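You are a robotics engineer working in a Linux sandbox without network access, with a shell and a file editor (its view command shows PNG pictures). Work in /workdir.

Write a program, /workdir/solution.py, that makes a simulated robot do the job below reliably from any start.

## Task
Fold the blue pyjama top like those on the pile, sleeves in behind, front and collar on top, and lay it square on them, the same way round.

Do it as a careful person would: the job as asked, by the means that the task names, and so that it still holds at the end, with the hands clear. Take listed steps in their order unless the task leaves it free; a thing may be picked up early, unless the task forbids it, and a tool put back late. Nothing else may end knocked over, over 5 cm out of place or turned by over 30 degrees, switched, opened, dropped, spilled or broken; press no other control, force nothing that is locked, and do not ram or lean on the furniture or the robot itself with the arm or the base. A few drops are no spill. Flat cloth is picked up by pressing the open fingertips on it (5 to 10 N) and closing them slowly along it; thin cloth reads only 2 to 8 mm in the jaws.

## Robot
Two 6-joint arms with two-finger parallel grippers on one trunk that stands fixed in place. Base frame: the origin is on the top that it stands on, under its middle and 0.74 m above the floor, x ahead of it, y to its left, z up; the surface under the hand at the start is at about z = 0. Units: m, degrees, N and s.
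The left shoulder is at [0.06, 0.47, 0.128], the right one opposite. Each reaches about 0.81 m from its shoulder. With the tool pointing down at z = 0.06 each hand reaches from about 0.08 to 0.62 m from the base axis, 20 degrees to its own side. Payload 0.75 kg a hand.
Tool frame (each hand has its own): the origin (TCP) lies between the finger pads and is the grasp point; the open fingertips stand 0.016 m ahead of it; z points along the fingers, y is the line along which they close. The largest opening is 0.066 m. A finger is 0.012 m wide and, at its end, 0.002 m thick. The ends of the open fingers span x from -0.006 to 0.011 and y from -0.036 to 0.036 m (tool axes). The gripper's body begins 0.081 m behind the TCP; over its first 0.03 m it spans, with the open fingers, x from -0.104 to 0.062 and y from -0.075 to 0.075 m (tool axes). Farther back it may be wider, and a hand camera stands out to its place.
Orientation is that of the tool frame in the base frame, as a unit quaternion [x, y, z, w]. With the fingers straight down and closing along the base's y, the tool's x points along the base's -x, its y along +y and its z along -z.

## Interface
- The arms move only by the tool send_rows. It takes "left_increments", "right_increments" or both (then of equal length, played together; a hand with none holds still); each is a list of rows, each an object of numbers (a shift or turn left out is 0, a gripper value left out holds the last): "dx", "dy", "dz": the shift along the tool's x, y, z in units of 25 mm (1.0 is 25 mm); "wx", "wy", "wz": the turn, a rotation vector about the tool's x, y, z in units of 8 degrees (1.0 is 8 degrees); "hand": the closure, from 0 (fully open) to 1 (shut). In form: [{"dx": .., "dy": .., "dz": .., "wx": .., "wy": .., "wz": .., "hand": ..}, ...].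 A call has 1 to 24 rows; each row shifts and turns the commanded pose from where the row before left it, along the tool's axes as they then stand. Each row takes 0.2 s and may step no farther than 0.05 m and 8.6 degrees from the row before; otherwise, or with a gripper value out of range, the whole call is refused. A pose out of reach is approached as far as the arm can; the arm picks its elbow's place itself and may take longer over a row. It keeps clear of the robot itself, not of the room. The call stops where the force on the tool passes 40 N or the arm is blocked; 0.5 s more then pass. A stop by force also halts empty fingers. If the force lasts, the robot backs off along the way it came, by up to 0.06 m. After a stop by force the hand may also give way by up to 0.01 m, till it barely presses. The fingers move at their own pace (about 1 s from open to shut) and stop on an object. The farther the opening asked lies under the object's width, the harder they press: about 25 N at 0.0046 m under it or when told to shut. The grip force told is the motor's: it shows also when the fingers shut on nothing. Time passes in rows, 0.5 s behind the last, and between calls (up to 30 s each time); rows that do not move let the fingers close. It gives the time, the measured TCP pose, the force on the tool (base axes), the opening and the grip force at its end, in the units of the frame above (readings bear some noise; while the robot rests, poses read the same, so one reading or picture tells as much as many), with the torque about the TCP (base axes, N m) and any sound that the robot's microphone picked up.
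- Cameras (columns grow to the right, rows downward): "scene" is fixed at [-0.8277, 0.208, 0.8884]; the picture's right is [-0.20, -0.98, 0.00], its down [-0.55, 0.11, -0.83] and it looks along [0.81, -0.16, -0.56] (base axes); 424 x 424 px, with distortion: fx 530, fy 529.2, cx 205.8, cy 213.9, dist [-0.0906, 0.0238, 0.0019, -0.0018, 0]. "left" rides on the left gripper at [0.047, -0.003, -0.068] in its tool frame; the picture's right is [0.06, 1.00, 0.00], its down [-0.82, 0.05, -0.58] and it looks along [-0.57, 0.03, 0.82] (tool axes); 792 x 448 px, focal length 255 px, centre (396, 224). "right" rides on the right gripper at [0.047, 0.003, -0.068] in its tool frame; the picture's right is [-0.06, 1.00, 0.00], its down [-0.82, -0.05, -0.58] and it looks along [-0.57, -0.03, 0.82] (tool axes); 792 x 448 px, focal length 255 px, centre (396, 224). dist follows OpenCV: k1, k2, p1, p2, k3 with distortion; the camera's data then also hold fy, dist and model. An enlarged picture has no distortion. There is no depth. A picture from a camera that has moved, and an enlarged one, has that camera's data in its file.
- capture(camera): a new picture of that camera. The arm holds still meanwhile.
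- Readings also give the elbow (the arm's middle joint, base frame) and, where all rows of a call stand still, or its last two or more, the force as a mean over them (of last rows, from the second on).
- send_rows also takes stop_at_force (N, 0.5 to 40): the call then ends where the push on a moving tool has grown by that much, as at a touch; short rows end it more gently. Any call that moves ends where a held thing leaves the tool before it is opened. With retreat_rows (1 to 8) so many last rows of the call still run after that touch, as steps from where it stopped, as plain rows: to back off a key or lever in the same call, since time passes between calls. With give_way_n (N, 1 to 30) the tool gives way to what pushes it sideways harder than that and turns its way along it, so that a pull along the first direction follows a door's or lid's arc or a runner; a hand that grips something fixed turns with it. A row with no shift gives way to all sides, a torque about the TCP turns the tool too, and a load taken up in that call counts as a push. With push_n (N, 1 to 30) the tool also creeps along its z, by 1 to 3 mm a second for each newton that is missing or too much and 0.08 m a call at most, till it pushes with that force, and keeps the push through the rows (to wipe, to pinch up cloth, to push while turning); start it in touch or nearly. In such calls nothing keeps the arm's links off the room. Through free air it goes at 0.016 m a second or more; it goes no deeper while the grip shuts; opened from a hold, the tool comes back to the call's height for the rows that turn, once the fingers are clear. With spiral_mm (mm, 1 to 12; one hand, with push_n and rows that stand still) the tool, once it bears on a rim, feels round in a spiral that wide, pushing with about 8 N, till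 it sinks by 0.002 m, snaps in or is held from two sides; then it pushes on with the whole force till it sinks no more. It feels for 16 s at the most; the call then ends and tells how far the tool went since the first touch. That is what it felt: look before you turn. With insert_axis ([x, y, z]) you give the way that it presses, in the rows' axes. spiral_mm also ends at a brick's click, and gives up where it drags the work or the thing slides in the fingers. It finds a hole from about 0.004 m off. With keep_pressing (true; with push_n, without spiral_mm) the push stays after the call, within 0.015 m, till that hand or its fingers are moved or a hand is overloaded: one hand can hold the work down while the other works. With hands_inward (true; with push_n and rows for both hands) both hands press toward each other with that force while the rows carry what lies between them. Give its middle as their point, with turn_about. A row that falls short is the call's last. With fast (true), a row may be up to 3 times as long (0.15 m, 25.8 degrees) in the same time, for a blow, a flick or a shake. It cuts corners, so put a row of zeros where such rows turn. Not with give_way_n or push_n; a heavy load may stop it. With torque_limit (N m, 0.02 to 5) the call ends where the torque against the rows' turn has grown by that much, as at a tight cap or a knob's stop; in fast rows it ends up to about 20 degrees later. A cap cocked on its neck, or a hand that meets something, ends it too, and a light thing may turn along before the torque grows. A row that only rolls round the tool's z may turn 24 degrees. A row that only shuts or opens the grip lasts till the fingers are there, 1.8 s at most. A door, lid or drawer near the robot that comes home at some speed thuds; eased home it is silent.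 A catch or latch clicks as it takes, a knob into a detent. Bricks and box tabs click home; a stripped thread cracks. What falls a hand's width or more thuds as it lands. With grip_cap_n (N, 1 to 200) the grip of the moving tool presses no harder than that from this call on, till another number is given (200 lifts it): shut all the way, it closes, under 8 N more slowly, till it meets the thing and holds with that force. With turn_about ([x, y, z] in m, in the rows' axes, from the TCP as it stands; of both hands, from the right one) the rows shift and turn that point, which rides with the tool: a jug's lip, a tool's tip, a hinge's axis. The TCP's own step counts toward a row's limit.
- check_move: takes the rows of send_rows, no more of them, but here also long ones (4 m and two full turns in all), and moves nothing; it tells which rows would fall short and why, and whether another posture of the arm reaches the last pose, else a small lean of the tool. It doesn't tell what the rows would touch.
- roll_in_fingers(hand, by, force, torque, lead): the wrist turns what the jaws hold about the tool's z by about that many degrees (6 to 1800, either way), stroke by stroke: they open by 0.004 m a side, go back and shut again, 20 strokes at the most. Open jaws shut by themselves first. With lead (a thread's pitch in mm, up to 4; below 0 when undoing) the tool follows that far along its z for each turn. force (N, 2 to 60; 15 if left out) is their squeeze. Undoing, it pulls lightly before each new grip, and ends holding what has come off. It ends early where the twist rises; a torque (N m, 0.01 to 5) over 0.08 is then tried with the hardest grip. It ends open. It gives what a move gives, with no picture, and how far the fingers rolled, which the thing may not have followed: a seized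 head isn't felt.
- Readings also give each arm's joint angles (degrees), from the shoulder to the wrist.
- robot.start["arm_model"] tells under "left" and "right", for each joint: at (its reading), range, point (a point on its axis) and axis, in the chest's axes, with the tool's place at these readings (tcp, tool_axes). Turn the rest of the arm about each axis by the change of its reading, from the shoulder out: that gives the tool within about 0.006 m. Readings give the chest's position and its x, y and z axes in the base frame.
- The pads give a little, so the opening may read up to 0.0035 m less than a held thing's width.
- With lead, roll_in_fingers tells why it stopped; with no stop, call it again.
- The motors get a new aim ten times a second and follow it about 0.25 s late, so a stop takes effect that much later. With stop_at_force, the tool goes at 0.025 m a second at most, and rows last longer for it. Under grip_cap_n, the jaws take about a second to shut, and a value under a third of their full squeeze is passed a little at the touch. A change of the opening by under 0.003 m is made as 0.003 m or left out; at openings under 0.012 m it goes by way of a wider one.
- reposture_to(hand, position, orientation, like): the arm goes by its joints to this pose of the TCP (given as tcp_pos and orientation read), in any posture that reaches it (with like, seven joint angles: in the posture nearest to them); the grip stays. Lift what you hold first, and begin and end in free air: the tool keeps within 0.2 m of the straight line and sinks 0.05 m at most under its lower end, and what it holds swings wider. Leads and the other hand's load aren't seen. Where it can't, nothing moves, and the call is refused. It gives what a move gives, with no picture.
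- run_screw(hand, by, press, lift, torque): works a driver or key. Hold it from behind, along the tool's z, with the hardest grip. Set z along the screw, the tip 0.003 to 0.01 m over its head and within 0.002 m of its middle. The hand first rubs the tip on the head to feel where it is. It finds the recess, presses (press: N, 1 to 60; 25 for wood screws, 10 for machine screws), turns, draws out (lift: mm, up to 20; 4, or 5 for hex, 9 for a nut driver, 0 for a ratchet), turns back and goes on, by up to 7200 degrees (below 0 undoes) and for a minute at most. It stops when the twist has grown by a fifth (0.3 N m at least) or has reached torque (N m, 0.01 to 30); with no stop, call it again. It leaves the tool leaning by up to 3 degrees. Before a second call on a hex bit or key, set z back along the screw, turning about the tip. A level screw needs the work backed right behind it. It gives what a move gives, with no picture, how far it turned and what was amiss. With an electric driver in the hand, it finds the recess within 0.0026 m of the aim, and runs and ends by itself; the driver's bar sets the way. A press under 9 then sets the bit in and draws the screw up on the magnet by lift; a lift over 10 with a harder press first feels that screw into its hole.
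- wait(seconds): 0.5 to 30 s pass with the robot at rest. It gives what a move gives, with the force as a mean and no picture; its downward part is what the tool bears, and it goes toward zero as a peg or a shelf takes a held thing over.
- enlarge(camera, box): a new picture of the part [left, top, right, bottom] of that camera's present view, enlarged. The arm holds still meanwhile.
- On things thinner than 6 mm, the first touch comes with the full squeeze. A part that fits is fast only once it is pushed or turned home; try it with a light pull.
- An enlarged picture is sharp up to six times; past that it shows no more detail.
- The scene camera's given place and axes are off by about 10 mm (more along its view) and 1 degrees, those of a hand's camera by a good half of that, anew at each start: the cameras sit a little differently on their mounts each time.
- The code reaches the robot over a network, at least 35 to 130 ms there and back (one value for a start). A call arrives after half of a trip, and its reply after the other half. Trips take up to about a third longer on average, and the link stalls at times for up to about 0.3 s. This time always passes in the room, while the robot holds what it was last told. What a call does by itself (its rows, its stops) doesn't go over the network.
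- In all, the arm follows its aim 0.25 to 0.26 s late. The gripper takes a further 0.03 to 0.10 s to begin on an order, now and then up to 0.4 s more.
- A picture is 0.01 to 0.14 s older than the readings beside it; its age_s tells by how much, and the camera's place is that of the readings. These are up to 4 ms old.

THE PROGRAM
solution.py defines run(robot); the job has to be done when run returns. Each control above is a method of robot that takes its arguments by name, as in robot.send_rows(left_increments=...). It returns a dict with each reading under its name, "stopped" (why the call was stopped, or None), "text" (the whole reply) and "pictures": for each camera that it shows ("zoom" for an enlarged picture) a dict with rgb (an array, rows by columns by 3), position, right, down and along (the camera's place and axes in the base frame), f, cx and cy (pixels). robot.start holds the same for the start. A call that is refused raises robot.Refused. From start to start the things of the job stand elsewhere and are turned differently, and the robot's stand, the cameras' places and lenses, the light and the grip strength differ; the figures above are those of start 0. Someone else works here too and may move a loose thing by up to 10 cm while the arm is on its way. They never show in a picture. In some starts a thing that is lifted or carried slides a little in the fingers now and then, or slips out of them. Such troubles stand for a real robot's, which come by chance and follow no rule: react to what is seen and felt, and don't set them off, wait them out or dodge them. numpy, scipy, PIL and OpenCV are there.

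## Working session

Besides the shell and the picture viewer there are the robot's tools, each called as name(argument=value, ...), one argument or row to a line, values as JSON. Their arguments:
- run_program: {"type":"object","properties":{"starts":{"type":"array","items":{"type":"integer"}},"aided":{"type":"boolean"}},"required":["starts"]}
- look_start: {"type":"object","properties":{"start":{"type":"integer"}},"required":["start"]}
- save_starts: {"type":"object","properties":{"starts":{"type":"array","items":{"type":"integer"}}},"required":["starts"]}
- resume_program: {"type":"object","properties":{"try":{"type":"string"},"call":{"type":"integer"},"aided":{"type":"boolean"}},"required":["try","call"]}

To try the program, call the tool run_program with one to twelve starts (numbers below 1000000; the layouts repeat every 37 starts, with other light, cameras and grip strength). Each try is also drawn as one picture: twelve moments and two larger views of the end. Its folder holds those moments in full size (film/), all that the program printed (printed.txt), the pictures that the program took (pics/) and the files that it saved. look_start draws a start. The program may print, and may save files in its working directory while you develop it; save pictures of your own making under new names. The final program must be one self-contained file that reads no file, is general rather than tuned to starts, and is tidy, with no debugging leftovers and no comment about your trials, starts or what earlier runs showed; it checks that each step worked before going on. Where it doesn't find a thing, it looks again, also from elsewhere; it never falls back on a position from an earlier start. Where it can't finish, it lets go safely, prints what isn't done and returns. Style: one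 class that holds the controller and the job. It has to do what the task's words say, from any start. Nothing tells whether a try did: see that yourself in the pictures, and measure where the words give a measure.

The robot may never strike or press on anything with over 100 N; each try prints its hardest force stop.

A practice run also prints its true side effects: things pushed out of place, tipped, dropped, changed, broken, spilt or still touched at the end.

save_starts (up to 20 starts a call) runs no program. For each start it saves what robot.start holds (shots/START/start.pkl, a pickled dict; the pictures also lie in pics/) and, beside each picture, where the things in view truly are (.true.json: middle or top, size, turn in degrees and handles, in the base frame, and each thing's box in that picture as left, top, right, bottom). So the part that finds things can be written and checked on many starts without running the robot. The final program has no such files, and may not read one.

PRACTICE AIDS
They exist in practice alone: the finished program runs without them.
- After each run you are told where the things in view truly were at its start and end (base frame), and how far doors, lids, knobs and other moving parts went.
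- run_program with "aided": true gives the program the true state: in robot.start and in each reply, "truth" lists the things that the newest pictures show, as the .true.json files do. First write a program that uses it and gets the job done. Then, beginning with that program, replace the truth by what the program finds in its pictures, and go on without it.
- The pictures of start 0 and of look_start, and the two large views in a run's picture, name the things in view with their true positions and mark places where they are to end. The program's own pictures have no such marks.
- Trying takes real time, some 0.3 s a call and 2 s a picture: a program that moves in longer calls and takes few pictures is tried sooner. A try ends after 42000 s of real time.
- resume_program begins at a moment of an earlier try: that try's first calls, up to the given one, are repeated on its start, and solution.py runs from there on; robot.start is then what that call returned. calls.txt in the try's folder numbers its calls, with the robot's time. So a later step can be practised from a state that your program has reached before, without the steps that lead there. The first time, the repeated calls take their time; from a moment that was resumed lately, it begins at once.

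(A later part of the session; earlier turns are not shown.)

```bash
cd /workdir && cat src/a_head.py src/b_ctrl.py
```

```text
"""Fold the blue pyjama top and lay it on the pile."""
import itertools

import cv2
import numpy as np
from scipy import ndimage
from scipy.optimize import least_squares
from scipy.spatial.transform import Rotation

SIDES = ("left", "right")
SIGN = {"left": 1, "right": -1}
OTHER = {"left": "right", "right": "left"}
UP = np.array([0.0, 0.0, 1.0])

# The arm: shoulder, links, joint limits, and the fingers in the tool frame.
SHOULDER = {hand: np.array([0.06, 0.47 * SIGN[hand], 0.128]) for hand in SIDES}
UPPER_ARM, FOREARM, HAND = np.array([0.06, 0.0, 0.3]), 0.3, 0.2
JOINT_MIN = np.array([-165.0, -96.0, 28.0, -115.0, 12.0, -162.0])
JOINT_MAX = np.array([165.0, 64.0, 168.0, 115.0, 117.0, 162.0])
FLANGE_TO_TOOL = np.array([[0.0, 0.0, 1.0], [0.0, 1.0, 0.0], [-1.0, 0.0, 0.0]])
FINGER_TIPS = np.array([[0.0063, -0.0347, 0.02], [0.0063, 0.0347, 0.02]])
TIP = 0.016

# The hand as balls (x, y, z in the tool frame, radius), and what stands round it (radius, height).
HAND_BALLS = np.array(
    [[x, side * y, z, radius] for side in (1, -1) for x, y, z, radius in (
        (0.004, 0.039, -0.002, 0.008), (-0.003, 0.049, -0.046, 0.011), (-0.007, 0.07, -0.088, 0.012),
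        (-0.098, 0.015, -0.113, 0.014), (0.0, 0.04, -0.105, 0.018))]
    + [[0.053, 0, -0.086, 0.009], [0, 0, -0.03, 0.01], [-0.055, 0, -0.12, 0.015], [0, 0, -0.159, 0.041],
       [0, 0, -0.203, 0.028]])
BALL_RADII = np.r_[HAND_BALLS[:, 3], np.full(6, 0.04)]
ARM_BASE, POST_FOOT = (0.117, 0.096), (0.055, 0.072)
WORK_DEPTH = 0.56

# The pile: half its side and its height. Pushed this far off its middle, it slides along these curves (1/m).
HALF, HALF_SEEN, PILE_TOP = 0.1, 0.092, 0.05
PUSH_OFFSETS, PUSH_CURVES = np.array([-0.054, -0.04, 0.0, 0.04, 0.054]), np.array([-6.5, -3.5, 0.0, 3.5, 6.5])
PUSH_LEVEL = 0.01
PUSH_STYLES = [(hand, style) for style in ((30, 0), (30, 180), (18, 0), (18, 180)) for hand in SIDES]

# The print on a folded top: x across it, y toward the collar, z above the table.
STARS = np.array([[-0.0094, -0.0209, 0.0492], [0.0398, -0.0552, 0.0513], [-0.0565, -0.0582, 0.0493],
                  [-0.0616, -0.0008, 0.0421], [0.0437, 0.0009, 0.0421]])

# The blue top, from its middle line: where a cuff is when it is stretched, where a shoulder is pinched, where it is
# folded lengthwise. Hung by its cuffs it doubles over at the armpits, and its neck lies YOKE from that fold.
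CUFF, SHOULDER_PINCH, SIDE_FOLD, YOKE = 0.39, 0.183, 0.1, 0.172

TAUT_LAG, EASE, HALF_MOST = 0.0045, 0.035, 0.4
COLLAR, NECK_PINCH, NECK_TURN, NECK_OPENING, NECK_FORCE = 0.12, (0.085, 0.088), 0, 0.024, 4.0
SPREAD_WAY = [(-0.02, 0.36), (0.0, 0.31), (0.11, 0.18), (0.235, 0.09)]
ALIGN_WAY = lambda shift: [(0, 0.055), (shift, 0.05), (shift, 0.008)]
LINE_PULL, LINE_OPENING = 0.006, 0.045
RISE = [(0, 0.1, 0, 0.08, 0), (0, 0.08, 0, 0.22, 0), (0.25, 0.055, 0, 0.31, 0.01), (0.5, 0.03, 0, 0.40, 0.03), (0.75, 0, 0, 0.49, 0.045), (1, -0.03, 0, 0.59, 0.06)]

# The way on which the hanging top is laid in pleats: across the pile, toward its collar, above its top, and how much
# higher the folded end is held.
PLEATS = np.array([[-0.045, 0.12, 0.55, 0.06], [-0.045, 0.055, 0.55, 0.06], [-0.04, 0.055, 0.51, 0.06], [0.07, 0.055, 0.40, 0.04], [-0.06, 0.01, 0.275, 0], [-0.115, 0, 0.215, 0],
                   [-0.07, 0, 0.16, 0], [0.04, 0, 0.07, 0], [0.09, 0, 0.045, 0]])

# The map of the table: its columns run along x and its rows along y.
CELL, MAP_CORNER, MAP_SHAPE = 0.002, np.array([-0.2, -0.7]), (700, 450)
MAP = np.stack(np.meshgrid(np.arange(MAP_SHAPE[1]), np.arange(MAP_SHAPE[0])), -1) * CELL + MAP_CORNER

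# Spread of the joints' zero errors (degrees) and of the camera's seat (mm, degrees).
ERROR_SPREAD = np.array([1.5, 1.0, 1.2, 2.5, 2.5, 2.5, 4.0, 4.0, 4.0, 0.6, 0.6, 0.6])


class GiveUp(Exception):
    """A step cannot be done."""


def unit(v):
    v = np.asarray(v, float)
    return v / np.linalg.norm(v)


def angle_of(x, y):
    return np.degrees(np.arctan2(y, x))


def heading(v):
    return angle_of(v[..., 0], v[..., 1])


def direction(angle):
    return np.stack([np.cos(np.radians(angle)), np.sin(np.radians(angle))], -1)


def wrap(angle):
    return (angle + 180.0) % 360.0 - 180.0


def at(xy, z):
    """Points of the plane, given a third value."""
    return np.stack(np.broadcast_arrays(xy[..., 0], xy[..., 1], z), -1)


def rot(axis, angle):
    """Rotation by so many degrees about axis 0, 1 or 2."""
    c, s = np.cos(np.radians(angle)), np.sin(np.radians(angle))
    i, j = (axis + 1) % 3, (axis + 2) % 3
    m = np.zeros(np.shape(angle) + (3, 3))
    m[..., axis, axis], m[..., i, i], m[..., i, j], m[..., j, i], m[..., j, j] = 1.0, c, -s, s, c
    return m


def tool(yaw, lean=0.0, roll=0.0):
    """Fingers down, leaning toward the heading yaw and closing across it, then rolled."""
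    return rot(2, yaw) @ rot(1, 180.0 - lean) @ rot(2, -roll)


def touching(xy, axes, z=0.0):
    """The pose at which the fingertips stand on the level z at xy."""
    drop = -TIP * axes[..., 2, 2] + np.maximum(0.006 * axes[..., 2, 0], -0.011 * axes[..., 2, 0])
    return at(xy - TIP * axes[..., :2, 2], z + drop), axes


def forward(hand, q):
    """TCP position and tool axes for six joint angles."""
    s = -SIGN[hand]
    upper = rot(2, s * q[..., 0]) @ rot(1, q[..., 1])
    fore = upper @ rot(1, q[..., 2] - 90.0)
    flange = fore @ rot(0, s * q[..., 3]) @ rot(1, q[..., 4]) @ rot(0, s * q[..., 5])
    return SHOULDER[hand] + upper @ UPPER_ARM + FOREARM * fore[..., 0] + HAND * flange[..., 0], flange @ FLANGE_TO_TOOL


def inverse(hand, p, axes):
    """Elbow-up joint angles for TCP poses; not a number beyond the arm's length."""
    s, upper = -SIGN[hand], np.linalg.norm(UPPER_ARM)
    wrist = p - HAND * axes[..., 2] - SHOULDER[hand]
    out, span = np.hypot(wrist[..., 0], wrist[..., 1]), np.linalg.norm(wrist, axis=-1)
    span = np.where((span > 0.06) & (span < upper + FOREARM), span, np.nan)
    rise = np.arctan2(wrist[..., 2], out) + np.arccos((upper ** 2 + span ** 2 - FOREARM ** 2) / (2 * upper * span))
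    shoulder = 90.0 - np.degrees(rise + np.arctan2(UPPER_ARM[0], UPPER_ARM[2]))
    dip = -angle_of(out - upper * np.cos(rise), wrist[..., 2] - upper * np.sin(rise))
    m = np.swapaxes(rot(2, heading(wrist)) @ rot(1, dip), -1, -2) @ axes @ FLANGE_TO_TOOL.T
    return np.stack([s * heading(wrist), shoulder, dip - shoulder + 90.0, s * angle_of(-m[..., 2, 0], m[..., 1, 0]),
                     np.degrees(np.arccos(np.clip(m[..., 0, 0], -1, 1))), s * angle_of(m[..., 0, 2], m[..., 0, 1])], -1)


def arm_balls(hand, p, axes):
    """Centres of the balls that cover hand and forearm, and the upper arm's direction."""
    q = inverse(hand, p, axes)
    upper = rot(2, -SIGN[hand] * q[..., 0]) @ rot(1, q[..., 1])
    wrist, elbow = (p - HAND * axes[..., 2])[..., None, :], (SHOULDER[hand] + upper @ UPPER_ARM)[..., None, :]
    centres = [p[..., None, :] + HAND_BALLS[:, :3] @ np.swapaxes(axes, -1, -2),
               wrist + np.linspace(0, 1, 7)[1:, None] * (elbow - wrist)]
    return np.concatenate(centres, -2), upper[..., 2]


def clearance(hand, p, axes):
    """Room between the arm and its own base, its upper arm and the post."""
    centres, upper = arm_balls(hand, p, axes)

    def from_drum(xy, radius, height):
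        return np.maximum(np.linalg.norm(centres[..., :2] - xy, axis=-1) - radius, centres[..., 2] - height)

    offset = centres - SHOULDER[hand]
    along = np.clip((offset * upper[..., None, :]).sum(-1), 0.0, 0.3)[..., None] * upper[..., None, :]
    own = np.minimum(from_drum(SHOULDER[hand][:2], *ARM_BASE), np.linalg.norm(offset - along, axis=-1) - 0.057)
    own[..., len(HAND_BALLS):] = np.inf
    pole = np.hypot(centres[..., 0] - 0.033 + 0.34 * centres[..., 2], centres[..., 1]) - 0.023
    return (np.minimum(np.minimum(own, pole), from_drum(0.0, *POST_FOOT)) - BALL_RADII).min(-1)


def separation(left, right):
    """Room between the two arms in these poses."""
    a, b = arm_balls("left", *left)[0], arm_balls("right", *right)[0]
    gaps = np.linalg.norm(a[..., :, None, :] - b[..., None, :, :], axis=-1) - BALL_RADII[:, None] - BALL_RADII
    return gaps.min((-1, -2))


def reaches(hand, p, axes, room=0.012):
    """Whether the arm takes these poses with its joints off their limits and with room to spare."""
    q = inverse(hand, p, axes)
    front = (arm_balls(hand, p, axes)[0][..., 0] + BALL_RADII).max(-1)
    return ((q > JOINT_MIN) & (q < JOINT_MAX)).all(-1) & (clearance(hand, p, axes) > room) & (front < WORK_DEPTH)


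def pushed(pile, side, curve, length):
    """A pile's pose (x, y, yaw) after a push along an arc, and the pose of the fingertips behind it."""
    turn = np.degrees(curve * length)
    start = pile[..., 2] + 90.0 * side
    centre = pile[..., :2] + (length * np.sinc(turn / 360))[..., None] * direction(start + turn / 2)
    aside = np.interp(curve, PUSH_CURVES, PUSH_OFFSETS)[..., None]
    tips = centre - HALF * direction(start + turn) + aside * direction(start + turn - 90)
    return at(centre, pile[..., 2] + turn), at(tips, start + turn)


def pushing_pose(tips, style, z=PUSH_LEVEL):
    return touching(tips[..., :2], tool(tips[..., 2], *style), z)


def pose_miss(pile, goal):
    """How far piles are from a pose, with 4 degrees counted as a centimetre."""
    return np.hypot(np.linalg.norm(pile[..., :2] - goal[:2], axis=-1), wrap(pile[..., 2] - goal[2]) / 400)


def project(view, points):
    """Pixels and depths of points of the base frame."""
    v = (np.asarray(points) - view["origin"]) @ view["axes"]
    return view["centre"] + view["f"] * v[..., :2] / np.maximum(v[..., 2:], 1e-3), v[..., 2]


def on_plane(view, pixels, z=0.0):
    """Where the rays of pixels meet the level z."""
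    xy = (np.asarray(pixels, float) - view["centre"]) / view["f"]
    rays = np.concatenate([xy, np.ones_like(xy[..., :1])], -1) @ view["axes"].T
    return view["origin"] + rays * (z - view["origin"][2]) / np.minimum(rays[..., 2:], -1e-3)


def fit_rigid(model, seen):
    """Turn (degrees) and shift that lay model points on seen points, in the plane."""
    a, b = model - model.mean(0), seen - seen.mean(0)
    angle = angle_of((a * b).sum(), (a[:, 0] * b[:, 1] - a[:, 1] * b[:, 0]).sum())
    return angle, seen.mean(0) - rot(2, angle)[:2, :2] @ model.mean(0)


def largest_blob(mask):
    labels, count = ndimage.label(mask, np.ones((3, 3)))
    return labels == 1 + np.argmax(np.bincount(labels.ravel())[1:]) if count else mask


def disc(radius):
    return cv2.getStructuringElement(cv2.MORPH_ELLIPSE, (2 * radius + 1, 2 * radius + 1))


def opened(mask, radius):
    return cv2.morphologyEx(mask.astype(np.uint8), cv2.MORPH_OPEN, disc(radius)) > 0


def closed(mask, radius):
    return cv2.morphologyEx(mask.astype(np.uint8), cv2.MORPH_CLOSE, disc(radius)) > 0


def grown(mask, radius):
    return cv2.dilate(mask.astype(np.uint8), disc(radius)) > 0


def colours(view):
    """The picture's channels, smoothed and scaled so that the table is white."""
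    rgb = cv2.GaussianBlur(view["rgb"].astype(np.float32), (0, 0), 0.9) / view["white"]
    return rgb[..., 0], rgb[..., 1], rgb[..., 2]


def solid(mask):
    """A mask of cloth on the map with its specks dropped and its print filled in."""
    return ndimage.binary_fill_holes(closed(opened(mask, 1), 9))


def pink_mask(channels):
    r, g, b = channels
    return opened((r + 0.02 > 1.17 * (g + 0.02)) & (b > 0.97 * g) & (r < 2.3 * g) & (r > 0.12), 1)


def blue_mask(rgb):
    """The blue cloth in a picture whose colours are scaled so that the table is white."""
    r, g, b = np.moveaxis(cv2.GaussianBlur(rgb, (0, 0), 0.7), -1, 0)
    return (b - r > 0.055 + 0.14 * b) & (g - r > 0.33 * (b - r)) & (b > g)


def green_mask(rgb):
    r, g, b = np.moveaxis(cv2.GaussianBlur(rgb, (0, 0), 0.7), -1, 0)
    return opened((g > 1.15 * r + 0.01) & (g > 1.08 * b + 0.01), 1)


def print_blobs(view, cloth):
    """Middles and areas of the light patches that the cloth's mask encloses."""
    red = colours(view)[0] + colours(view)[1]
    labels, count = ndimage.label(ndimage.binary_fill_holes(cloth) & ~cloth)
    blobs = []
    for index in range(1, count + 1):
        hole = labels == index
        if hole.sum() < 6:
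            continue
        near = grown(hole, 2)
        ground, light = np.median(red[grown(hole, 4) & ~near]), np.percentile(red[hole], 90)
        if light > 1.15 * ground and np.percentile(red[near], 3) > 0.6 * ground:
            weight = np.clip(((red - ground) / (light - ground) - 0.2) / 0.6, 0, 1) * near
            blobs.append((*ndimage.center_of_mass(weight)[::-1], weight.sum()))
    return np.array(sorted(blobs, key=lambda blob: -blob[2])[:8]).reshape(-1, 3)


def match_stars(view, cloth, z):
    """Which stars of the print show at which pixels, or None."""
    blobs = print_blobs(view, cloth)
    if len(blobs) < 4:
        return None
    seen, model, best = on_plane(view, blobs[:, :2], z)[:, :2], STARS[:, :2], None
    for big, other, star in itertools.product(range(2), range(len(seen)), range(1, 5)):
        if other == big:
            continue
        got = complex(*(seen[other] - seen[big])) / complex(*(model[star] - model[0]))
        if not 0.7 < abs(got) < 1.4:
            continue
        laid = (model - model[0]) @ np.array([[got.real, got.imag], [-got.imag, got.real]]) + seen[big]
        gaps = np.linalg.norm(laid[:, None] - seen[None], axis=2)
        cost = np.minimum(gaps.min(1), 0.018).sum() + 0.02 * big
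        stars = np.flatnonzero(gaps.min(1) < 0.018)
        if len(stars) >= 4 and (best is None or cost < best[0]):
            best = (cost, stars, blobs[gaps.argmin(1)[stars], :2])
    return best and best[1:]


def finger_tips(brightest):
    """Pixels of the open fingers' upper corners, from each pixel's greatest brightness so far."""
    labels, _ = ndimage.label(opened(brightest[:300] < 0.55, 1))
    tips = []
    for side, column in ((1, 190), (-1, 600)):
        rows, cols = np.nonzero(labels == np.bincount(labels[200:260, column], minlength=2)[1:].argmax() + 1)
        if not len(rows):
            return None
        corner = np.argmax(side * cols - 1.5 * rows)
        tips.append([cols[corner], rows[corner]])
    tips = np.array(tips, float)
    return tips if (np.abs(tips - [[303, 175], [489, 175]]) < 45).all() else None


def to_cell(xy):
    """Column and row in the map of the table."""
    return (np.asarray(xy)[..., :2] - MAP_CORNER) / CELL


def on_map(image, xy):
    """The values of a map at spots of the table."""
    column, row = np.moveaxis(np.rint(to_cell(xy)).astype(int), -1, 0)
    return image[row.clip(0, MAP_SHAPE[0] - 1), column.clip(0, MAP_SHAPE[1] - 1)]


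def far_edge(mosaic):
    """The x at which the table ends, or as far as the hands may go."""
    logs = np.log(cv2.GaussianBlur(mosaic, (0, 0), 1.0) + 0.02)
    logs[ndimage.minimum_filter(mosaic.min(2), 5) < 0.25] = np.nan
    features = np.dstack([logs[..., 0] - logs[..., 2], 0.4 * logs[..., 1]])[np.abs(MAP[:, 0, 1]) < 0.4]
    step = np.linalg.norm(features[:, 6:] - features[:, :-6], axis=2)
< truncated lines 337-569 >
        poses = {hand: [np.array(part) for part in zip(self.aim(hand), *paths.get(hand, []))] for hand in SIDES}
        rooms = [separation(poses["left"], poses["right"]) - 0.03]
        for hand in paths:
            centres = arm_balls(hand, *poses[hand])[0]
            rooms += [clearance(hand, *poses[hand]) - 0.012, (centres[..., 2] - BALL_RADII).min(-1) - 0.125,
                      WORK_DEPTH - (centres[..., 0] + BALL_RADII).max(-1)]
        return all(room.min() > min(0, room[0], room[-1]) - 0.008 for room in rooms) and rooms[0][-1] > -0.02

    def travel(self, goal, grip=None):
        """Go quickly through free air: at once, one hand after the other, or by way of home."""
        for _ in range(3):
            singles = [{hand: pose} for hand, pose in goal.items()]
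            homes = {hand: self.home(hand) for hand in SIDES}
            for stages, shape in itertools.product(([goal], singles, singles[::-1], [homes, goal]),
                                                   (self.swinging, self.straight)):
                paths = self.route(stages, shape, 0.08, 17.0)
                if self.is_free(paths):
                    break
            else:
                paths = self.route([homes, goal], self.swinging, 0.08, 17.0)
            if self.play({hand: path + path[-1:] for hand, path in paths.items()}, grip, fast=True):
                return
        raise GiveUp("the arms are blocked")

    def hold_still(self, hands, closure, **options):
        return self.play({hand: [self.aim(hand)] * len(closure) for hand in hands}, closure, **options)

    def press(self, hands, closure, force):
        """Push the fingertips down while the jaws take the given closures."""
        before = {hand: self.command[hand] for hand in hands}
        if self.hold_still(hands, closure, push_n=force):
            for hand, (p, axes) in before.items():
                self.command[hand] = (p + axes[:, 2] * ((self.read_pose(hand)[0] - p) @ axes[:, 2] + 0.008), axes)

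    def holding(self):
        return all(self.gap(hand) > 0.0012 for hand in SIDES)

    def pinch(self, poses, opening, force=6.0):
        """Come down on the poses from above, press, and gather the cloth. Tells whether both hands hold some."""
        start = 1 - opening / 0.066
        self.travel({hand: self.nearest(hand, p + 0.1 * UP, axes) for hand, (p, axes) in poses.items()}, start)
        self.move(*[{hand: (p + z * UP, axes) for hand, (p, axes) in poses.items()} for z in (0.02, 0.002)], step=0.03)
        self.press(SIDES, np.r_[np.full(4, start), np.linspace(start, 1, 2 + int(opening / 0.025))[1:]], force)
        if any(self.gap(hand) > 0.012 for hand in SIDES):
            self.hold_still(SIDES, [1.0, 1.0])
        return self.holding()

    def release(self, opening, rise=0.09):
        self.hold_still(SIDES, np.full(2, 1 - opening / 0.066))
        self.move(self.lifted(SIDES, rise))

    # ----------------------------------------------------------------- cameras

    @staticmethod
    def camera_axes(picture):
        return Rotation.from_matrix(np.c_[picture["right"], picture["down"], picture["along"]]).as_matrix()

    def camera(self, hand, q, errors):
        """True place and axes of a hand's camera for joint readings q."""
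        p, axes = forward(hand, q + errors[:6])
        place, turn = self.seat[hand]
        return p + axes @ (place + errors[6:9] / 1000), axes @ turn @ Rotation.from_rotvec(errors[9:], True).as_matrix()

    def look(self, hand, box=None):
        """A picture of a hand's camera, whole or a box enlarged, with the camera's true pose."""
        if box is None:
            picture = self.robot.capture(camera=hand)["pictures"][hand]
        else:
            picture = self.robot.enlarge(camera=hand, box=box)["pictures"]["zoom"]
        axes = self.camera_axes(picture) @ self.seat[hand][1].T
        q = self.true_joints(hand, (picture["position"] - axes @ self.seat[hand][0], axes)) - self.errors[hand][:6]
        view = dict(hand=hand, q=q, rgb=picture["rgb"], f=picture["f"],
                    centre=np.array([picture["cx"], picture["cy"]]) - 0.5)
        view["origin"], view["axes"] = self.camera(hand, q, self.errors[hand])
        view["white"] = self.table_colour(view)
        return view

    def settle_at(self, poses):
        self.travel(poses, 0.0)
        self.state = self.robot.wait(seconds=0.5)

    def table_colour(self, view):
        """The bare table's colour in a picture; its last known colour if too little of it shows."""
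        rows, cols = np.mgrid[2:view["rgb"].shape[0]:4, 2:view["rgb"].shape[1]:4]
        spots = on_plane(view, np.stack([cols, rows], -1))
        rgb = view["rgb"][rows, cols].astype(np.float32) + 1
        known = self.white[view["hand"]]
        tint = rgb / (1.0 if known is None else known / known.max())
        grey = tint.max(-1) < (1.35 if known is None else 1.15) * tint.min(-1)
        grey &= (np.abs(spots[..., 0] - 0.18) < 0.18) & (np.abs(spots[..., 1]) < 0.6)
        grey &= rgb.mean(-1) > 0.5 * np.percentile(rgb.mean(-1), 90)
        if grey.sum() > 500:
            self.white[view["hand"]] = np.median(rgb[grey], axis=0)
        elif known is None:
            return np.percentile(rgb, 85, axis=(0, 1)).astype(np.float32)
        return self.white[view["hand"]]

    @staticmethod
    def box_around(pixels, margin):
        """The smallest box of the picture's shape that holds the pixels."""
        low, high = np.min(pixels, 0) - margin, np.max(pixels, 0) + margin
        size = np.array([792, 448]) * np.clip(((high - low) / [792, 448]).max(), 0.2, 1.0)
        corner = np.clip((low + high - size) / 2, 0, [792, 448] - size)
        return [int(round(v)) for v in (*corner, *(corner + size))]

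    def poses_that_show(self, hand, place, radius):
        """Joint angles, drawn at random, at which the camera sees a disc on the table clear of the fingers."""
        random = np.random.default_rng(0)
        p = random.uniform([0.12, -0.1, 0.16], [0.44, 0.62, 0.42], (30000, 3)) * [1, SIGN[hand], 1]
        axes = tool(heading(p - SHOULDER[hand]) + random.uniform(-60, 60, len(p)), random.uniform(-35, 45, len(p)),
                    random.uniform(-120, 120, len(p)))
        rim = place + at(radius * direction(np.arange(0, 360, 90)), 0.0)
        seen = (rim - (p + axes @ self.seat[hand][0])[:, None]) @ axes @ self.seat[hand][1]
        u, v = np.moveaxis(seen[..., :2] / np.maximum(seen[..., 2:], 1e-3), -1, 0)
        shows = ((np.abs(u) < 1.2) & (v > -0.82) & ((v < -0.25) | (np.abs(u) < 0.4 + 0.3 * v)) & (v < 0.6)).all(-1)
        p, axes = p[shows], axes[shows]
        q = inverse(hand, p, axes)
        easy = (q[:, 4] > 20) & (np.abs(q[:, 3]) < 60) & (np.abs(q[:, 5]) < 130) & ((p - HAND * axes[..., 2])[:, 0] > 0.15)
        return q[easy & reaches(hand, p, axes, 0.04)]

    # ------------------------------------------------------------- calibration

    def sight_pile(self, hand):
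        """Picture the pile. Gives its rough place and, if they show, its stars' pixels."""
        view = self.look(hand)
        self.brightest[hand] = np.maximum(self.brightest[hand], sum(colours(view)) / 3)
        pink = largest_blob(closed(pink_mask(colours(view)), 2))
        if pink.sum() < 250:
            return None, None
        pixels = np.argwhere(pink)[:, ::-1]
        place = on_plane(view, pixels, 0.045).mean(0)
        view = self.look(hand, self.box_around(pixels, 8))
        match = match_stars(view, largest_blob(pink_mask(colours(view))), 0.048)
        if match is None:
            return place, None
        return place, dict(view, rgb=None, stars=match[0], pixels=match[1])

    def find_pile(self):
        """Search the table with both cameras for the pile."""
        for x, y, yaw in ((0.30, 0.34, -10), (0.20, 0.25, -20), (0.40, 0.45, 0), (0.32, 0.15, -60)):
            self.travel({hand: (np.array([x, y * SIGN[hand], 0.33]), tool(yaw * SIGN[hand], -2)) for hand in SIDES}, 0)
            places = [self.sight_pile(hand)[0] for hand in SIDES]
            places = [place for place in places if place is not None]
            if places:
                return max(places, key=lambda place: abs(place[1]))
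        raise GiveUp("no pile is in sight")

    @staticmethod
    def star_points(pile):
        return STARS @ rot(2, pile[2]).T + [pile[0], pile[1], 0.0]

    def star_rays(self, hand, q, errors, points):
        origin, axes = self.camera(hand, q, errors)
        v = (points - origin) @ axes
        return v[:, :2] / v[:, 2:]

    def telling_poses(self, hand, place, count):
        """Poses that show the pile and together tell most about the arm's errors."""
        points = self.star_points([place[0], place[1], 0.0])
        offers = []
        for q in self.poses_that_show(hand, place, 0.1)[:120]:
            base = self.star_rays(hand, q, np.zeros(12), points)
            slope = [self.star_rays(hand, q, 0.01 * e * ERROR_SPREAD, points) - base for e in np.eye(12)]
            slope += [self.star_rays(hand, q, np.zeros(12), points + 0.001 * e) - base for e in np.eye(3)[:2]]
            slope = np.array(slope).reshape(14, -1) / 0.01 / 0.003
            offers.append((q, slope @ slope.T))
        chosen, knowledge = [], np.eye(14)
        while offers and len(chosen) < count:
            q, gain = offers.pop(int(np.argmax([np.linalg.slogdet(knowledge + gain)[1] for _, gain in offers])))
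            chosen.append(q)
            knowledge = knowledge + gain
        ordered = [inverse(hand, *self.aim(hand))]
        while chosen:
            ordered.append(chosen.pop(int(np.argmin([np.abs(q - ordered[-1]).max() for q in chosen]))))
        return [forward(hand, q) for q in ordered[1:]]

    def fit_errors(self, sights):
        """Fit both arms' errors and the pile's pose to the sights. Gives each sight's miss in degrees."""
        first = sights[0]
        tips = {hand: finger_tips(self.brightest[hand]) for hand in SIDES}
        yaw, shift = fit_rigid(STARS[first["stars"], :2], on_plane(first, first["pixels"], 0.048)[:, :2])

        def misses(x):
            points = self.star_points(x[24:])
            return [self.star_rays(s["hand"], s["q"], x[12 * SIDES.index(s["hand"]):][:12], points[s["stars"]])
                    - (s["pixels"] - s["centre"]) / s["f"] for s in sights]

        def residuals(x):
            parts = [miss.ravel() / 0.003 for miss in misses(x)] + [x[:24] / np.tile(ERROR_SPREAD, 2)]
            for hand, errors in zip(SIDES, x[:24].reshape(2, 12)):
                if tips[hand] is not None:
                    place, turn = self.seat[hand]
                    v = (FINGER_TIPS - place - errors[6:9] / 1000) @ turn
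                    v = v @ Rotation.from_rotvec(errors[9:], True).as_matrix()
                    seen = (tips[hand] - [395.5, 223.5]) / 255.3
                    parts.append((v[:, :2] / v[:, 2:] - seen).ravel() / 0.006)
            return np.concatenate(parts)

        x = np.r_[np.zeros(24), shift, yaw]
        for loss in ("linear", "soft_l1"):
            x = least_squares(residuals, x, loss=loss, f_scale=2.0, x_scale="jac", max_nfev=30).x
        self.errors = dict(zip(SIDES, x[:24].reshape(2, 12)))
        self.pile = x[24:]
        return np.array([np.degrees(np.abs(miss).mean()) for miss in misses(x)])

    def gather_sights(self):
        """Look at the print on the pile from many poses of each arm."""
        place, sights = self.find_pile(), []
        for hand in sorted(SIDES, key=lambda hand: -SIGN[hand] * place[1]):
            self.travel({OTHER[hand]: self.aside(OTHER[hand]), hand: self.home(hand)})
            for pose in self.telling_poses(hand, place, 8):
                self.settle_at({hand: pose})
                sights += filter(None, self.sight_pile(hand)[1:])
            if sights:
                self.fit_errors(sights)
                place = at(self.pile, 0.045)
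        return sights

    def calibrate(self):
        """Learn where hands, cameras and the pile truly are."""
        for _ in range(3):
            self.errors = {hand: np.zeros(12) for hand in SIDES}
            sights = self.gather_sights()
            if len(sights) >= 8:
                misses = self.fit_errors(sights)
                good = [sight for sight, miss in zip(sights, misses) if miss < 0.3]
                if len(good) >= len(sights) - 2 and all(sum(s["hand"] == hand for s in good) >= 4 for hand in SIDES):
                    return self.fit_errors(good)
        raise GiveUp("the cameras cannot be calibrated on the pile")

    # ------------------------------------------------------ the table from above

    def from_above(self, view, z):
        """A picture laid onto the map of the table: its colours, and where it shows anything."""
        pixels, depth = project(view, at(MAP, z))
        pixels = pixels.astype(np.float32)
        rgb = cv2.remap(view["rgb"].astype(np.float32) / view["white"], pixels, None, cv2.INTER_LINEAR)
        free = (~grown(self.brightest[view["hand"]] < 0.55, 4)).astype(np.uint8)
        shown = cv2.remap(free, pixels, None, cv2.INTER_NEAREST) > 0
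        return rgb, shown & (depth > 0.05) & (pixels > 1).all(-1) & (pixels < [790, 446]).all(-1)

    def overlook(self, hand, spot):
        """A pose whose camera sees a band along x through the spot, clear of the fingers."""
        tilt, height, back = np.meshgrid(np.arange(-4, 56, 4), np.arange(0.32, 0.53, 0.03), [0.0, 0.04, 0.08, 0.12])
        axes = tool(-90 * SIGN[hand], tilt)
        ray = axes @ rot(1, -8) @ UP
        p = at(spot + back[..., None] * unit([0.28, 0.25 * SIGN[hand]] - spot), 0.0)
        p = p + ray * (height / ray[..., 2])[..., None] - axes @ self.seat[hand][0]
        return self.cheapest(hand, p, axes, np.abs(tilt) - 120 * height + 500 * back)

    def survey(self, centre):
        """The table from above around a spot, each cell from its steepest view. Notes where the blue top lies."""
        steepest, mosaic = np.zeros(MAP_SHAPE), np.zeros(MAP_SHAPE + (3,), np.float32)
        bare = np.zeros(MAP_SHAPE, bool)
        for inner in SIDES:
            offsets = {hand: SIGN[hand] * (0.08 if hand == inner else 0.31) for hand in SIDES}
            self.settle_at({hand: self.overlook(hand, centre + np.array([0.0, offsets[hand]])) for hand in SIDES})
            for hand in SIDES:
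                view = self.look(hand)
                rgb, shown = self.from_above(view, 0.004)
                steep = shown * view["origin"][2] / np.linalg.norm(MAP - view["origin"][:2], axis=2).clip(0.05)
                steep[grown(opened((rgb.max(2) < 0.3) & ~blue_mask(rgb), 4), 3)] *= 0.01
                mosaic[steep > steepest] = rgb[steep > steepest]
                steepest = np.maximum(steepest, steep)
                bare |= (steep > 1.2) & (rgb.min(2) > 0.4) & ~grown(solid(blue_mask(rgb) | ~shown), 2)
        self.cloth = largest_blob(opened(solid(blue_mask(mosaic)) & ~bare, 2))
        return mosaic
```

```bash
cd /workdir && sed -n 330,384p src/a_head.py; sed -n 1,190p src/b_ctrl.py
```

```text
def far_edge(mosaic):
    """The x at which the table ends, or as far as the hands may go."""
    logs = np.log(cv2.GaussianBlur(mosaic, (0, 0), 1.0) + 0.02)
    logs[ndimage.minimum_filter(mosaic.min(2), 5) < 0.25] = np.nan
    features = np.dstack([logs[..., 0] - logs[..., 2], 0.4 * logs[..., 1]])[np.abs(MAP[:, 0, 1]) < 0.4]
    step = np.linalg.norm(features[:, 6:] - features[:, :-6], axis=2)
    share = ndimage.maximum_filter1d(step > 0.045, 9, axis=1).sum(0) / np.isfinite(step).sum(0).clip(150)
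    edges = MAP[0, 3:-3, 0][(share > 0.7) & (MAP[0, 3:-3, 0] > 0.3)]
    return min(edges[0] + 0.008, WORK_DEPTH) if len(edges) else WORK_DEPTH


def fit_square(inside, shown, expected):
    """The pose (x, y, yaw) of a square of the pile's size that best covers a mask of the map."""
    evidence = np.where(shown, np.where(inside, 1, -1), 0).astype(np.float32)
    near = np.linalg.norm(MAP - expected[:2], axis=2) < 0.16
    offsets = np.stack(np.meshgrid(*[np.arange(-80, 81)] * 2), -1) * CELL
    offers = []
    for yaw in expected[2] + np.arange(-44, 45, 2):
        beyond = np.abs(offsets @ rot(2, yaw)[:2, :2]).max(-1) - HALF_SEEN
        score = near * cv2.filter2D(evidence, -1, np.clip(0.5 - beyond / 0.03, 0, 1).astype(np.float32))
        offers.append((score.max() * (CELL / HALF_SEEN / 2) ** 2, *MAP[np.unravel_index(score.argmax(), MAP_SHAPE)], yaw))
    return np.array(max(offers)[1:]) if max(offers)[0] > 0.45 else None


def farthest_spots(mask):
    """Two spots just inside the ends of a mask's longest chord, the left one first."""
    cells = MAP[mask]
    rim = cv2.convexHull(cells.astype(np.float32))[:, 0]
    spans = np.linalg.norm(rim[:, None] - rim, axis=2)
    ends = rim[list(np.unravel_index(spans.argmax(), spans.shape))]
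    return [cells[np.linalg.norm(cells - end, axis=1) < 0.026].mean(0) for end in ends[np.argsort(-ends[:, 1])]]


def extent(cells, axis, where):
    """From where to where along an axis cells lie, on the line at which the other coordinate has a value."""
    on_line = cells[np.abs(cells[:, 1 - axis] - where) < 0.003, axis]
    return (on_line.min(), on_line.max()) if len(on_line) else (0.0, 0.0)


def measure_top(cloth, mosaic, toward):
    """The measures of the top as it lies doubled over with its print up and its collar about toward; else None."""
    star = largest_blob(opened(cloth & ~blue_mask(mosaic) & (mosaic[..., 0] > 0.45), 1))
    if star.sum() * CELL ** 2 < 0.0004:
        return None
    star, across = MAP[star].mean(0), np.linspace(-0.12, 0.12, 17)
    axes = rot(2, heading(toward))[:2, :2]
    edges = np.array([extent((MAP[cloth] - star) @ axes, 0, v) for v in across])
    slopes, offsets = np.polyfit(across, edges, 1)
    origin, axes = star + offsets[0] * toward, axes @ rot(2, -np.degrees(np.arctan(slopes[0])))[:2, :2]
    cells, length = (MAP[cloth] - origin) @ axes, offsets[1] - offsets[0]
    return dict(origin=origin, axes=axes, length=length, star=-offsets[0], skew=slopes[1] - slopes[0],
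                waves=np.abs(edges - offsets - across[:, None] * slopes).max(0),
                hem=np.array(extent(cells[np.abs(cells[:, 1]) < 0.19], 1, length - 0.02)),
                shoulders={sign: extent(cells, 0, sign * SHOULDER_PINCH)[1] for sign in (1, -1)})


class Folder:
    """The arms' controller and the folding job."""

    def __init__(self, robot):
        self.robot = robot
        self.state = robot.start
        self.errors = {hand: np.zeros(12) for hand in SIDES}
        self.command = {hand: self.read_pose(hand) for hand in SIDES}
        self.seat = {}
        for hand in SIDES:
            p, axes = self.command[hand]
            picture = robot.start["pictures"][hand]
            self.seat[hand] = (axes.T @ (picture["position"] - p), axes.T @ self.camera_axes(picture))
        self.white = {hand: None for hand in SIDES}
        self.brightest = {hand: np.zeros((448, 792), np.float32) for hand in SIDES}
        self.pile = None  # x, y and yaw of the pile as last seen
        self.pile_home = None  # where the pile belongs, while it stands elsewhere
        self.side = 1  # the sign of y on the pile's side of the table
        self.edge = WORK_DEPTH  # x of the table's far edge
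        self.cloth = np.zeros(MAP_SHAPE, bool)  # the cells that the blue top covered at the last look
        self.push_table = None

    # ------------------------------------------------------------------- poses

    def read_pose(self, hand):
        return (np.array(self.state[hand + "_tcp_pos"], float),
                Rotation.from_quat(self.state[hand + "_orientation"]).as_matrix())

    def true_joints(self, hand, pose):
        q = inverse(hand, *pose)
        if np.isnan(q).any():
            q = np.array(self.state[hand + "_joint angles"])[[0, 1, 3, 4, 5, 6]]
        return q + self.errors[hand][:6]

    def pose(self, hand):
        """Where the hand truly is."""
        return forward(hand, self.true_joints(hand, self.read_pose(hand)))

    def aim(self, hand):
        """Where the hand is told to be, in true terms."""
        return forward(hand, self.true_joints(hand, self.command[hand]))

    def gap(self, hand):
        return self.state[hand + "_finger_gap"]

    @staticmethod
    def cheapest(hand, p, axes, cost):
        """Of many poses, the one of least cost that the arm reaches."""
        p, axes = np.broadcast_to(p, axes.shape[:-1]).reshape(-1, 3), axes.reshape(-1, 3, 3)
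        cost = np.where(reaches(hand, p, axes), np.ravel(cost), np.inf)
        if not np.isfinite(cost).any():
            raise GiveUp(f"the {hand} hand cannot reach {p[0].round(2)}")
        return p[cost.argmin()], axes[cost.argmin()]

    def nearest(self, hand, p, axes):
        """The pose, leant over as little as the arm demands."""
        tilt, swing = np.meshgrid(np.arange(0, 112, 2.0), np.arange(-180, 180, 30.0))
        toward = rot(2, heading(p - SHOULDER[hand]) + swing)
        turned = toward @ rot(1, -tilt) @ np.swapaxes(toward, -1, -2) @ axes
        return self.cheapest(hand, p, turned, tilt * (1 + 0.3 * np.abs(np.sin(np.radians(swing)))))

    def facing(self, hand, p, lean=0.0):
        """A pose in the arm's own plane that leans outward by about lean."""
        return self.nearest(hand, np.asarray(p, float), tool(heading(p - SHOULDER[hand]), lean))

    def home(self, hand):
        return self.facing(hand, [0.30, 0.36 * SIGN[hand], 0.32])

    def aside(self, hand):
        return self.facing(hand, [0.33, 0.52 * SIGN[hand], 0.36], 20)

    def lifted(self, hands, height):
        return {hand: self.nearest(hand, self.aim(hand)[0] + height * UP, self.aim(hand)[1]) for hand in hands}

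    def pinch_pose(self, hand, xy, along, lean, play):
        """A pose on xy that leans along a heading and closes across it, give or take play degrees."""
        yaw, tilt, roll = np.meshgrid(np.arange(-play, play + 1, 10.0), np.arange(-40, 41, 5.0), [0, 180])
        p, axes = touching(xy, tool(along + yaw, tilt, roll))
        cost = np.abs(tilt - lean) + 0.5 * np.abs(yaw) + 0.15 * np.abs(inverse(hand, p, axes)[..., 5])
        return self.cheapest(hand, p, axes, np.where(reaches(hand, p + 0.07 * UP, axes), cost, np.inf))

    @staticmethod
    def pair(offers):
        """Of each hand's offers (positions, axes, costs), the cheapest two that are in reach and clear of each other."""
        poses, costs = {}, {}
        for hand, (p, axes, cost) in offers.items():
            lowest = (arm_balls(hand, p, axes)[0][..., 2] - BALL_RADII).min(-1)
            cost = cost + 8 * (45 - inverse(hand, p, axes)[:, 2]).clip(0) ** 2
            order = np.argsort(cost)
            order = order[(reaches(hand, p, axes) & (lowest > np.minimum(p[:, 2] - 0.03, 0.12)))[order]]
            order = np.r_[order[:30], order[30:430:8]]
            poses[hand], costs[hand] = (p[order], axes[order]), cost[order]
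        room = separation([part[:, None] for part in poses["left"]], poses["right"])
        total = np.where(room > 0.022, costs["left"][:, None] + costs["right"], np.inf)
        if not np.isfinite(total).any():
            raise GiveUp("the hands cannot reach there together")
        chosen = np.unravel_index(total.argmin(), total.shape)
        return {hand: (poses[hand][0][index], poses[hand][1][index]) for hand, index in zip(SIDES, chosen)}

    def carrying(self, points, along, before):
        """Poses that hold cloth at two points with the jaws across a heading, upright and like those before."""
        tilt, swing, yaw = (a.ravel() for a in np.meshgrid(np.arange(0, 111, 5.0), np.arange(0, 360, 15.0), [-16, 0, 16]))
        tilt, swing, yaw = (a[(tilt > 0) | (swing == 0)] for a in (tilt, swing, yaw))
        axes = rot(2, along + swing) @ rot(1, -tilt) @ rot(2, -swing) @ tool(yaw)
        cost = tilt ** 2 * (1 + 0.5 * np.sin(np.radians(swing)) ** 2) + 3 * yaw ** 2
        turn = {hand: np.degrees(Rotation.from_matrix(before[hand][1].T @ axes).magnitude()) for hand in SIDES}
        return self.pair({hand: (points[hand] - 0.008 * axes[..., 2], axes, cost + 0.5 * turn[hand] ** 2) for hand in SIDES})

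    # ------------------------------------------------------------------ motion

    def play(self, paths, grip=None, **options):
        """Send each hand through its true poses, one a row. Tells whether it got there."""
        rows = {hand: [forward(hand, inverse(hand, *pose) - self.errors[hand][:6]) for pose in path]
                for hand, path in paths.items()}
        if any(np.isnan(p).any() for hand in rows for p, _ in rows[hand]):
            raise GiveUp("a hand's way leaves its reach")
        count = len(next(iter(rows.values())))
        closure = [None] * count if grip is None else np.broadcast_to(grip, count)
        for first in range(0, count, 24):
            increments = {hand + "_increments": [self.row(hand, pose, shut) for pose, shut in
                                                 zip(rows[hand][first:first + 24], closure[first:])] for hand in rows}
            self.state = self.robot.send_rows(**increments, **options)
            if not self.follow(paths):
                return False
        return True

    def row(self, hand, pose, closure):
        p, axes = self.command[hand]
        shift = axes.T @ (pose[0] - p) / 0.025
        turn = Rotation.from_matrix(axes.T @ pose[1]).as_rotvec(degrees=True) / 8
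        self.command[hand] = pose
        row = dict(zip(("dx", "dy", "dz", "wx", "wy", "wz"), map(float, (*shift, *turn))))
        return row if closure is None else dict(row, hand=float(closure))

    def follow(self, hands):
        """Take over the measured pose as the command where the robot has done so."""
        astray = any(np.linalg.norm(self.read_pose(hand)[0] - self.command[hand][0]) > 0.045 for hand in hands)
        if self.state["stopped"] or astray or "measured one" in self.state["text"]:
            for hand in hands:
                self.command[hand] = self.read_pose(hand)
            return False
        return True

    @staticmethod
    def swinging(hand, start, end):
        """A curve (from 0..1 to poses) on which the joints turn evenly."""
        qa, qb = inverse(hand, *start), inverse(hand, *end)
        return lambda t: forward(hand, qa + t[:, None] * (qb - qa))

    def straight(self, hand, start, end):
        """A curve on which the TCP keeps to a line."""
        spin = Rotation.from_matrix(start[1].T @ end[1]).as_rotvec()

        def curve(t):
            axes = start[1] @ Rotation.from_rotvec(t[:, None] * spin).as_matrix()
            if np.linalg.norm(spin) > np.radians(75):
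                axes = self.swinging(hand, start, end)(t)[1]
            return start[0] + t[:, None] * (end[0] - start[0]), axes
        return curve

    def route(self, goals, shape, step, turn):
        """Rows through successive goals ({hand: pose}), none longer than step and turn."""
        now = {hand: self.aim(hand) for hand in SIDES if any(hand in goal for goal in goals)}
        paths = {hand: [] for hand in now}
        fine = np.linspace(0, 1, 25)
        for goal in goals:
            curves = {hand: shape(hand, now[hand], goal.get(hand, now[hand])) for hand in now}
            effort = np.full(len(fine) - 1, 1e-9)
            for p, axes in (curve(fine) for curve in curves.values()):
                angle = np.degrees(Rotation.from_matrix(np.swapaxes(axes[:-1], 1, 2) @ axes[1:]).magnitude())
                effort = np.max([effort, np.linalg.norm(np.diff(p, axis=0), axis=1) / step, angle / turn], axis=0)
            total = np.r_[0, np.cumsum(effort)]
            times = np.interp(np.linspace(0, total[-1], int(np.ceil(total[-1])) + 1)[1:], total, fine)
            for hand in now:
                paths[hand] += zip(*curves[hand](times))
                now[hand] = paths[hand][-1]
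        return paths

    def move(self, *goals, step=0.04, grip=None):
        return self.play(self.route(goals, self.straight, step, 7.5), grip)

    def is_free(self, paths):
        """Whether ways keep off the robot, off each other and above the things on the table."""
        poses = {hand: [np.array(part) for part in zip(self.aim(hand), *paths.get(hand, []))] for hand in SIDES}
        rooms = [separation(poses["left"], poses["right"]) - 0.03]
        for hand in paths:
            centres = arm_balls(hand, *poses[hand])[0]
            rooms += [clearance(hand, *poses[hand]) - 0.012, (centres[..., 2] - BALL_RADII).min(-1) - 0.125,
```

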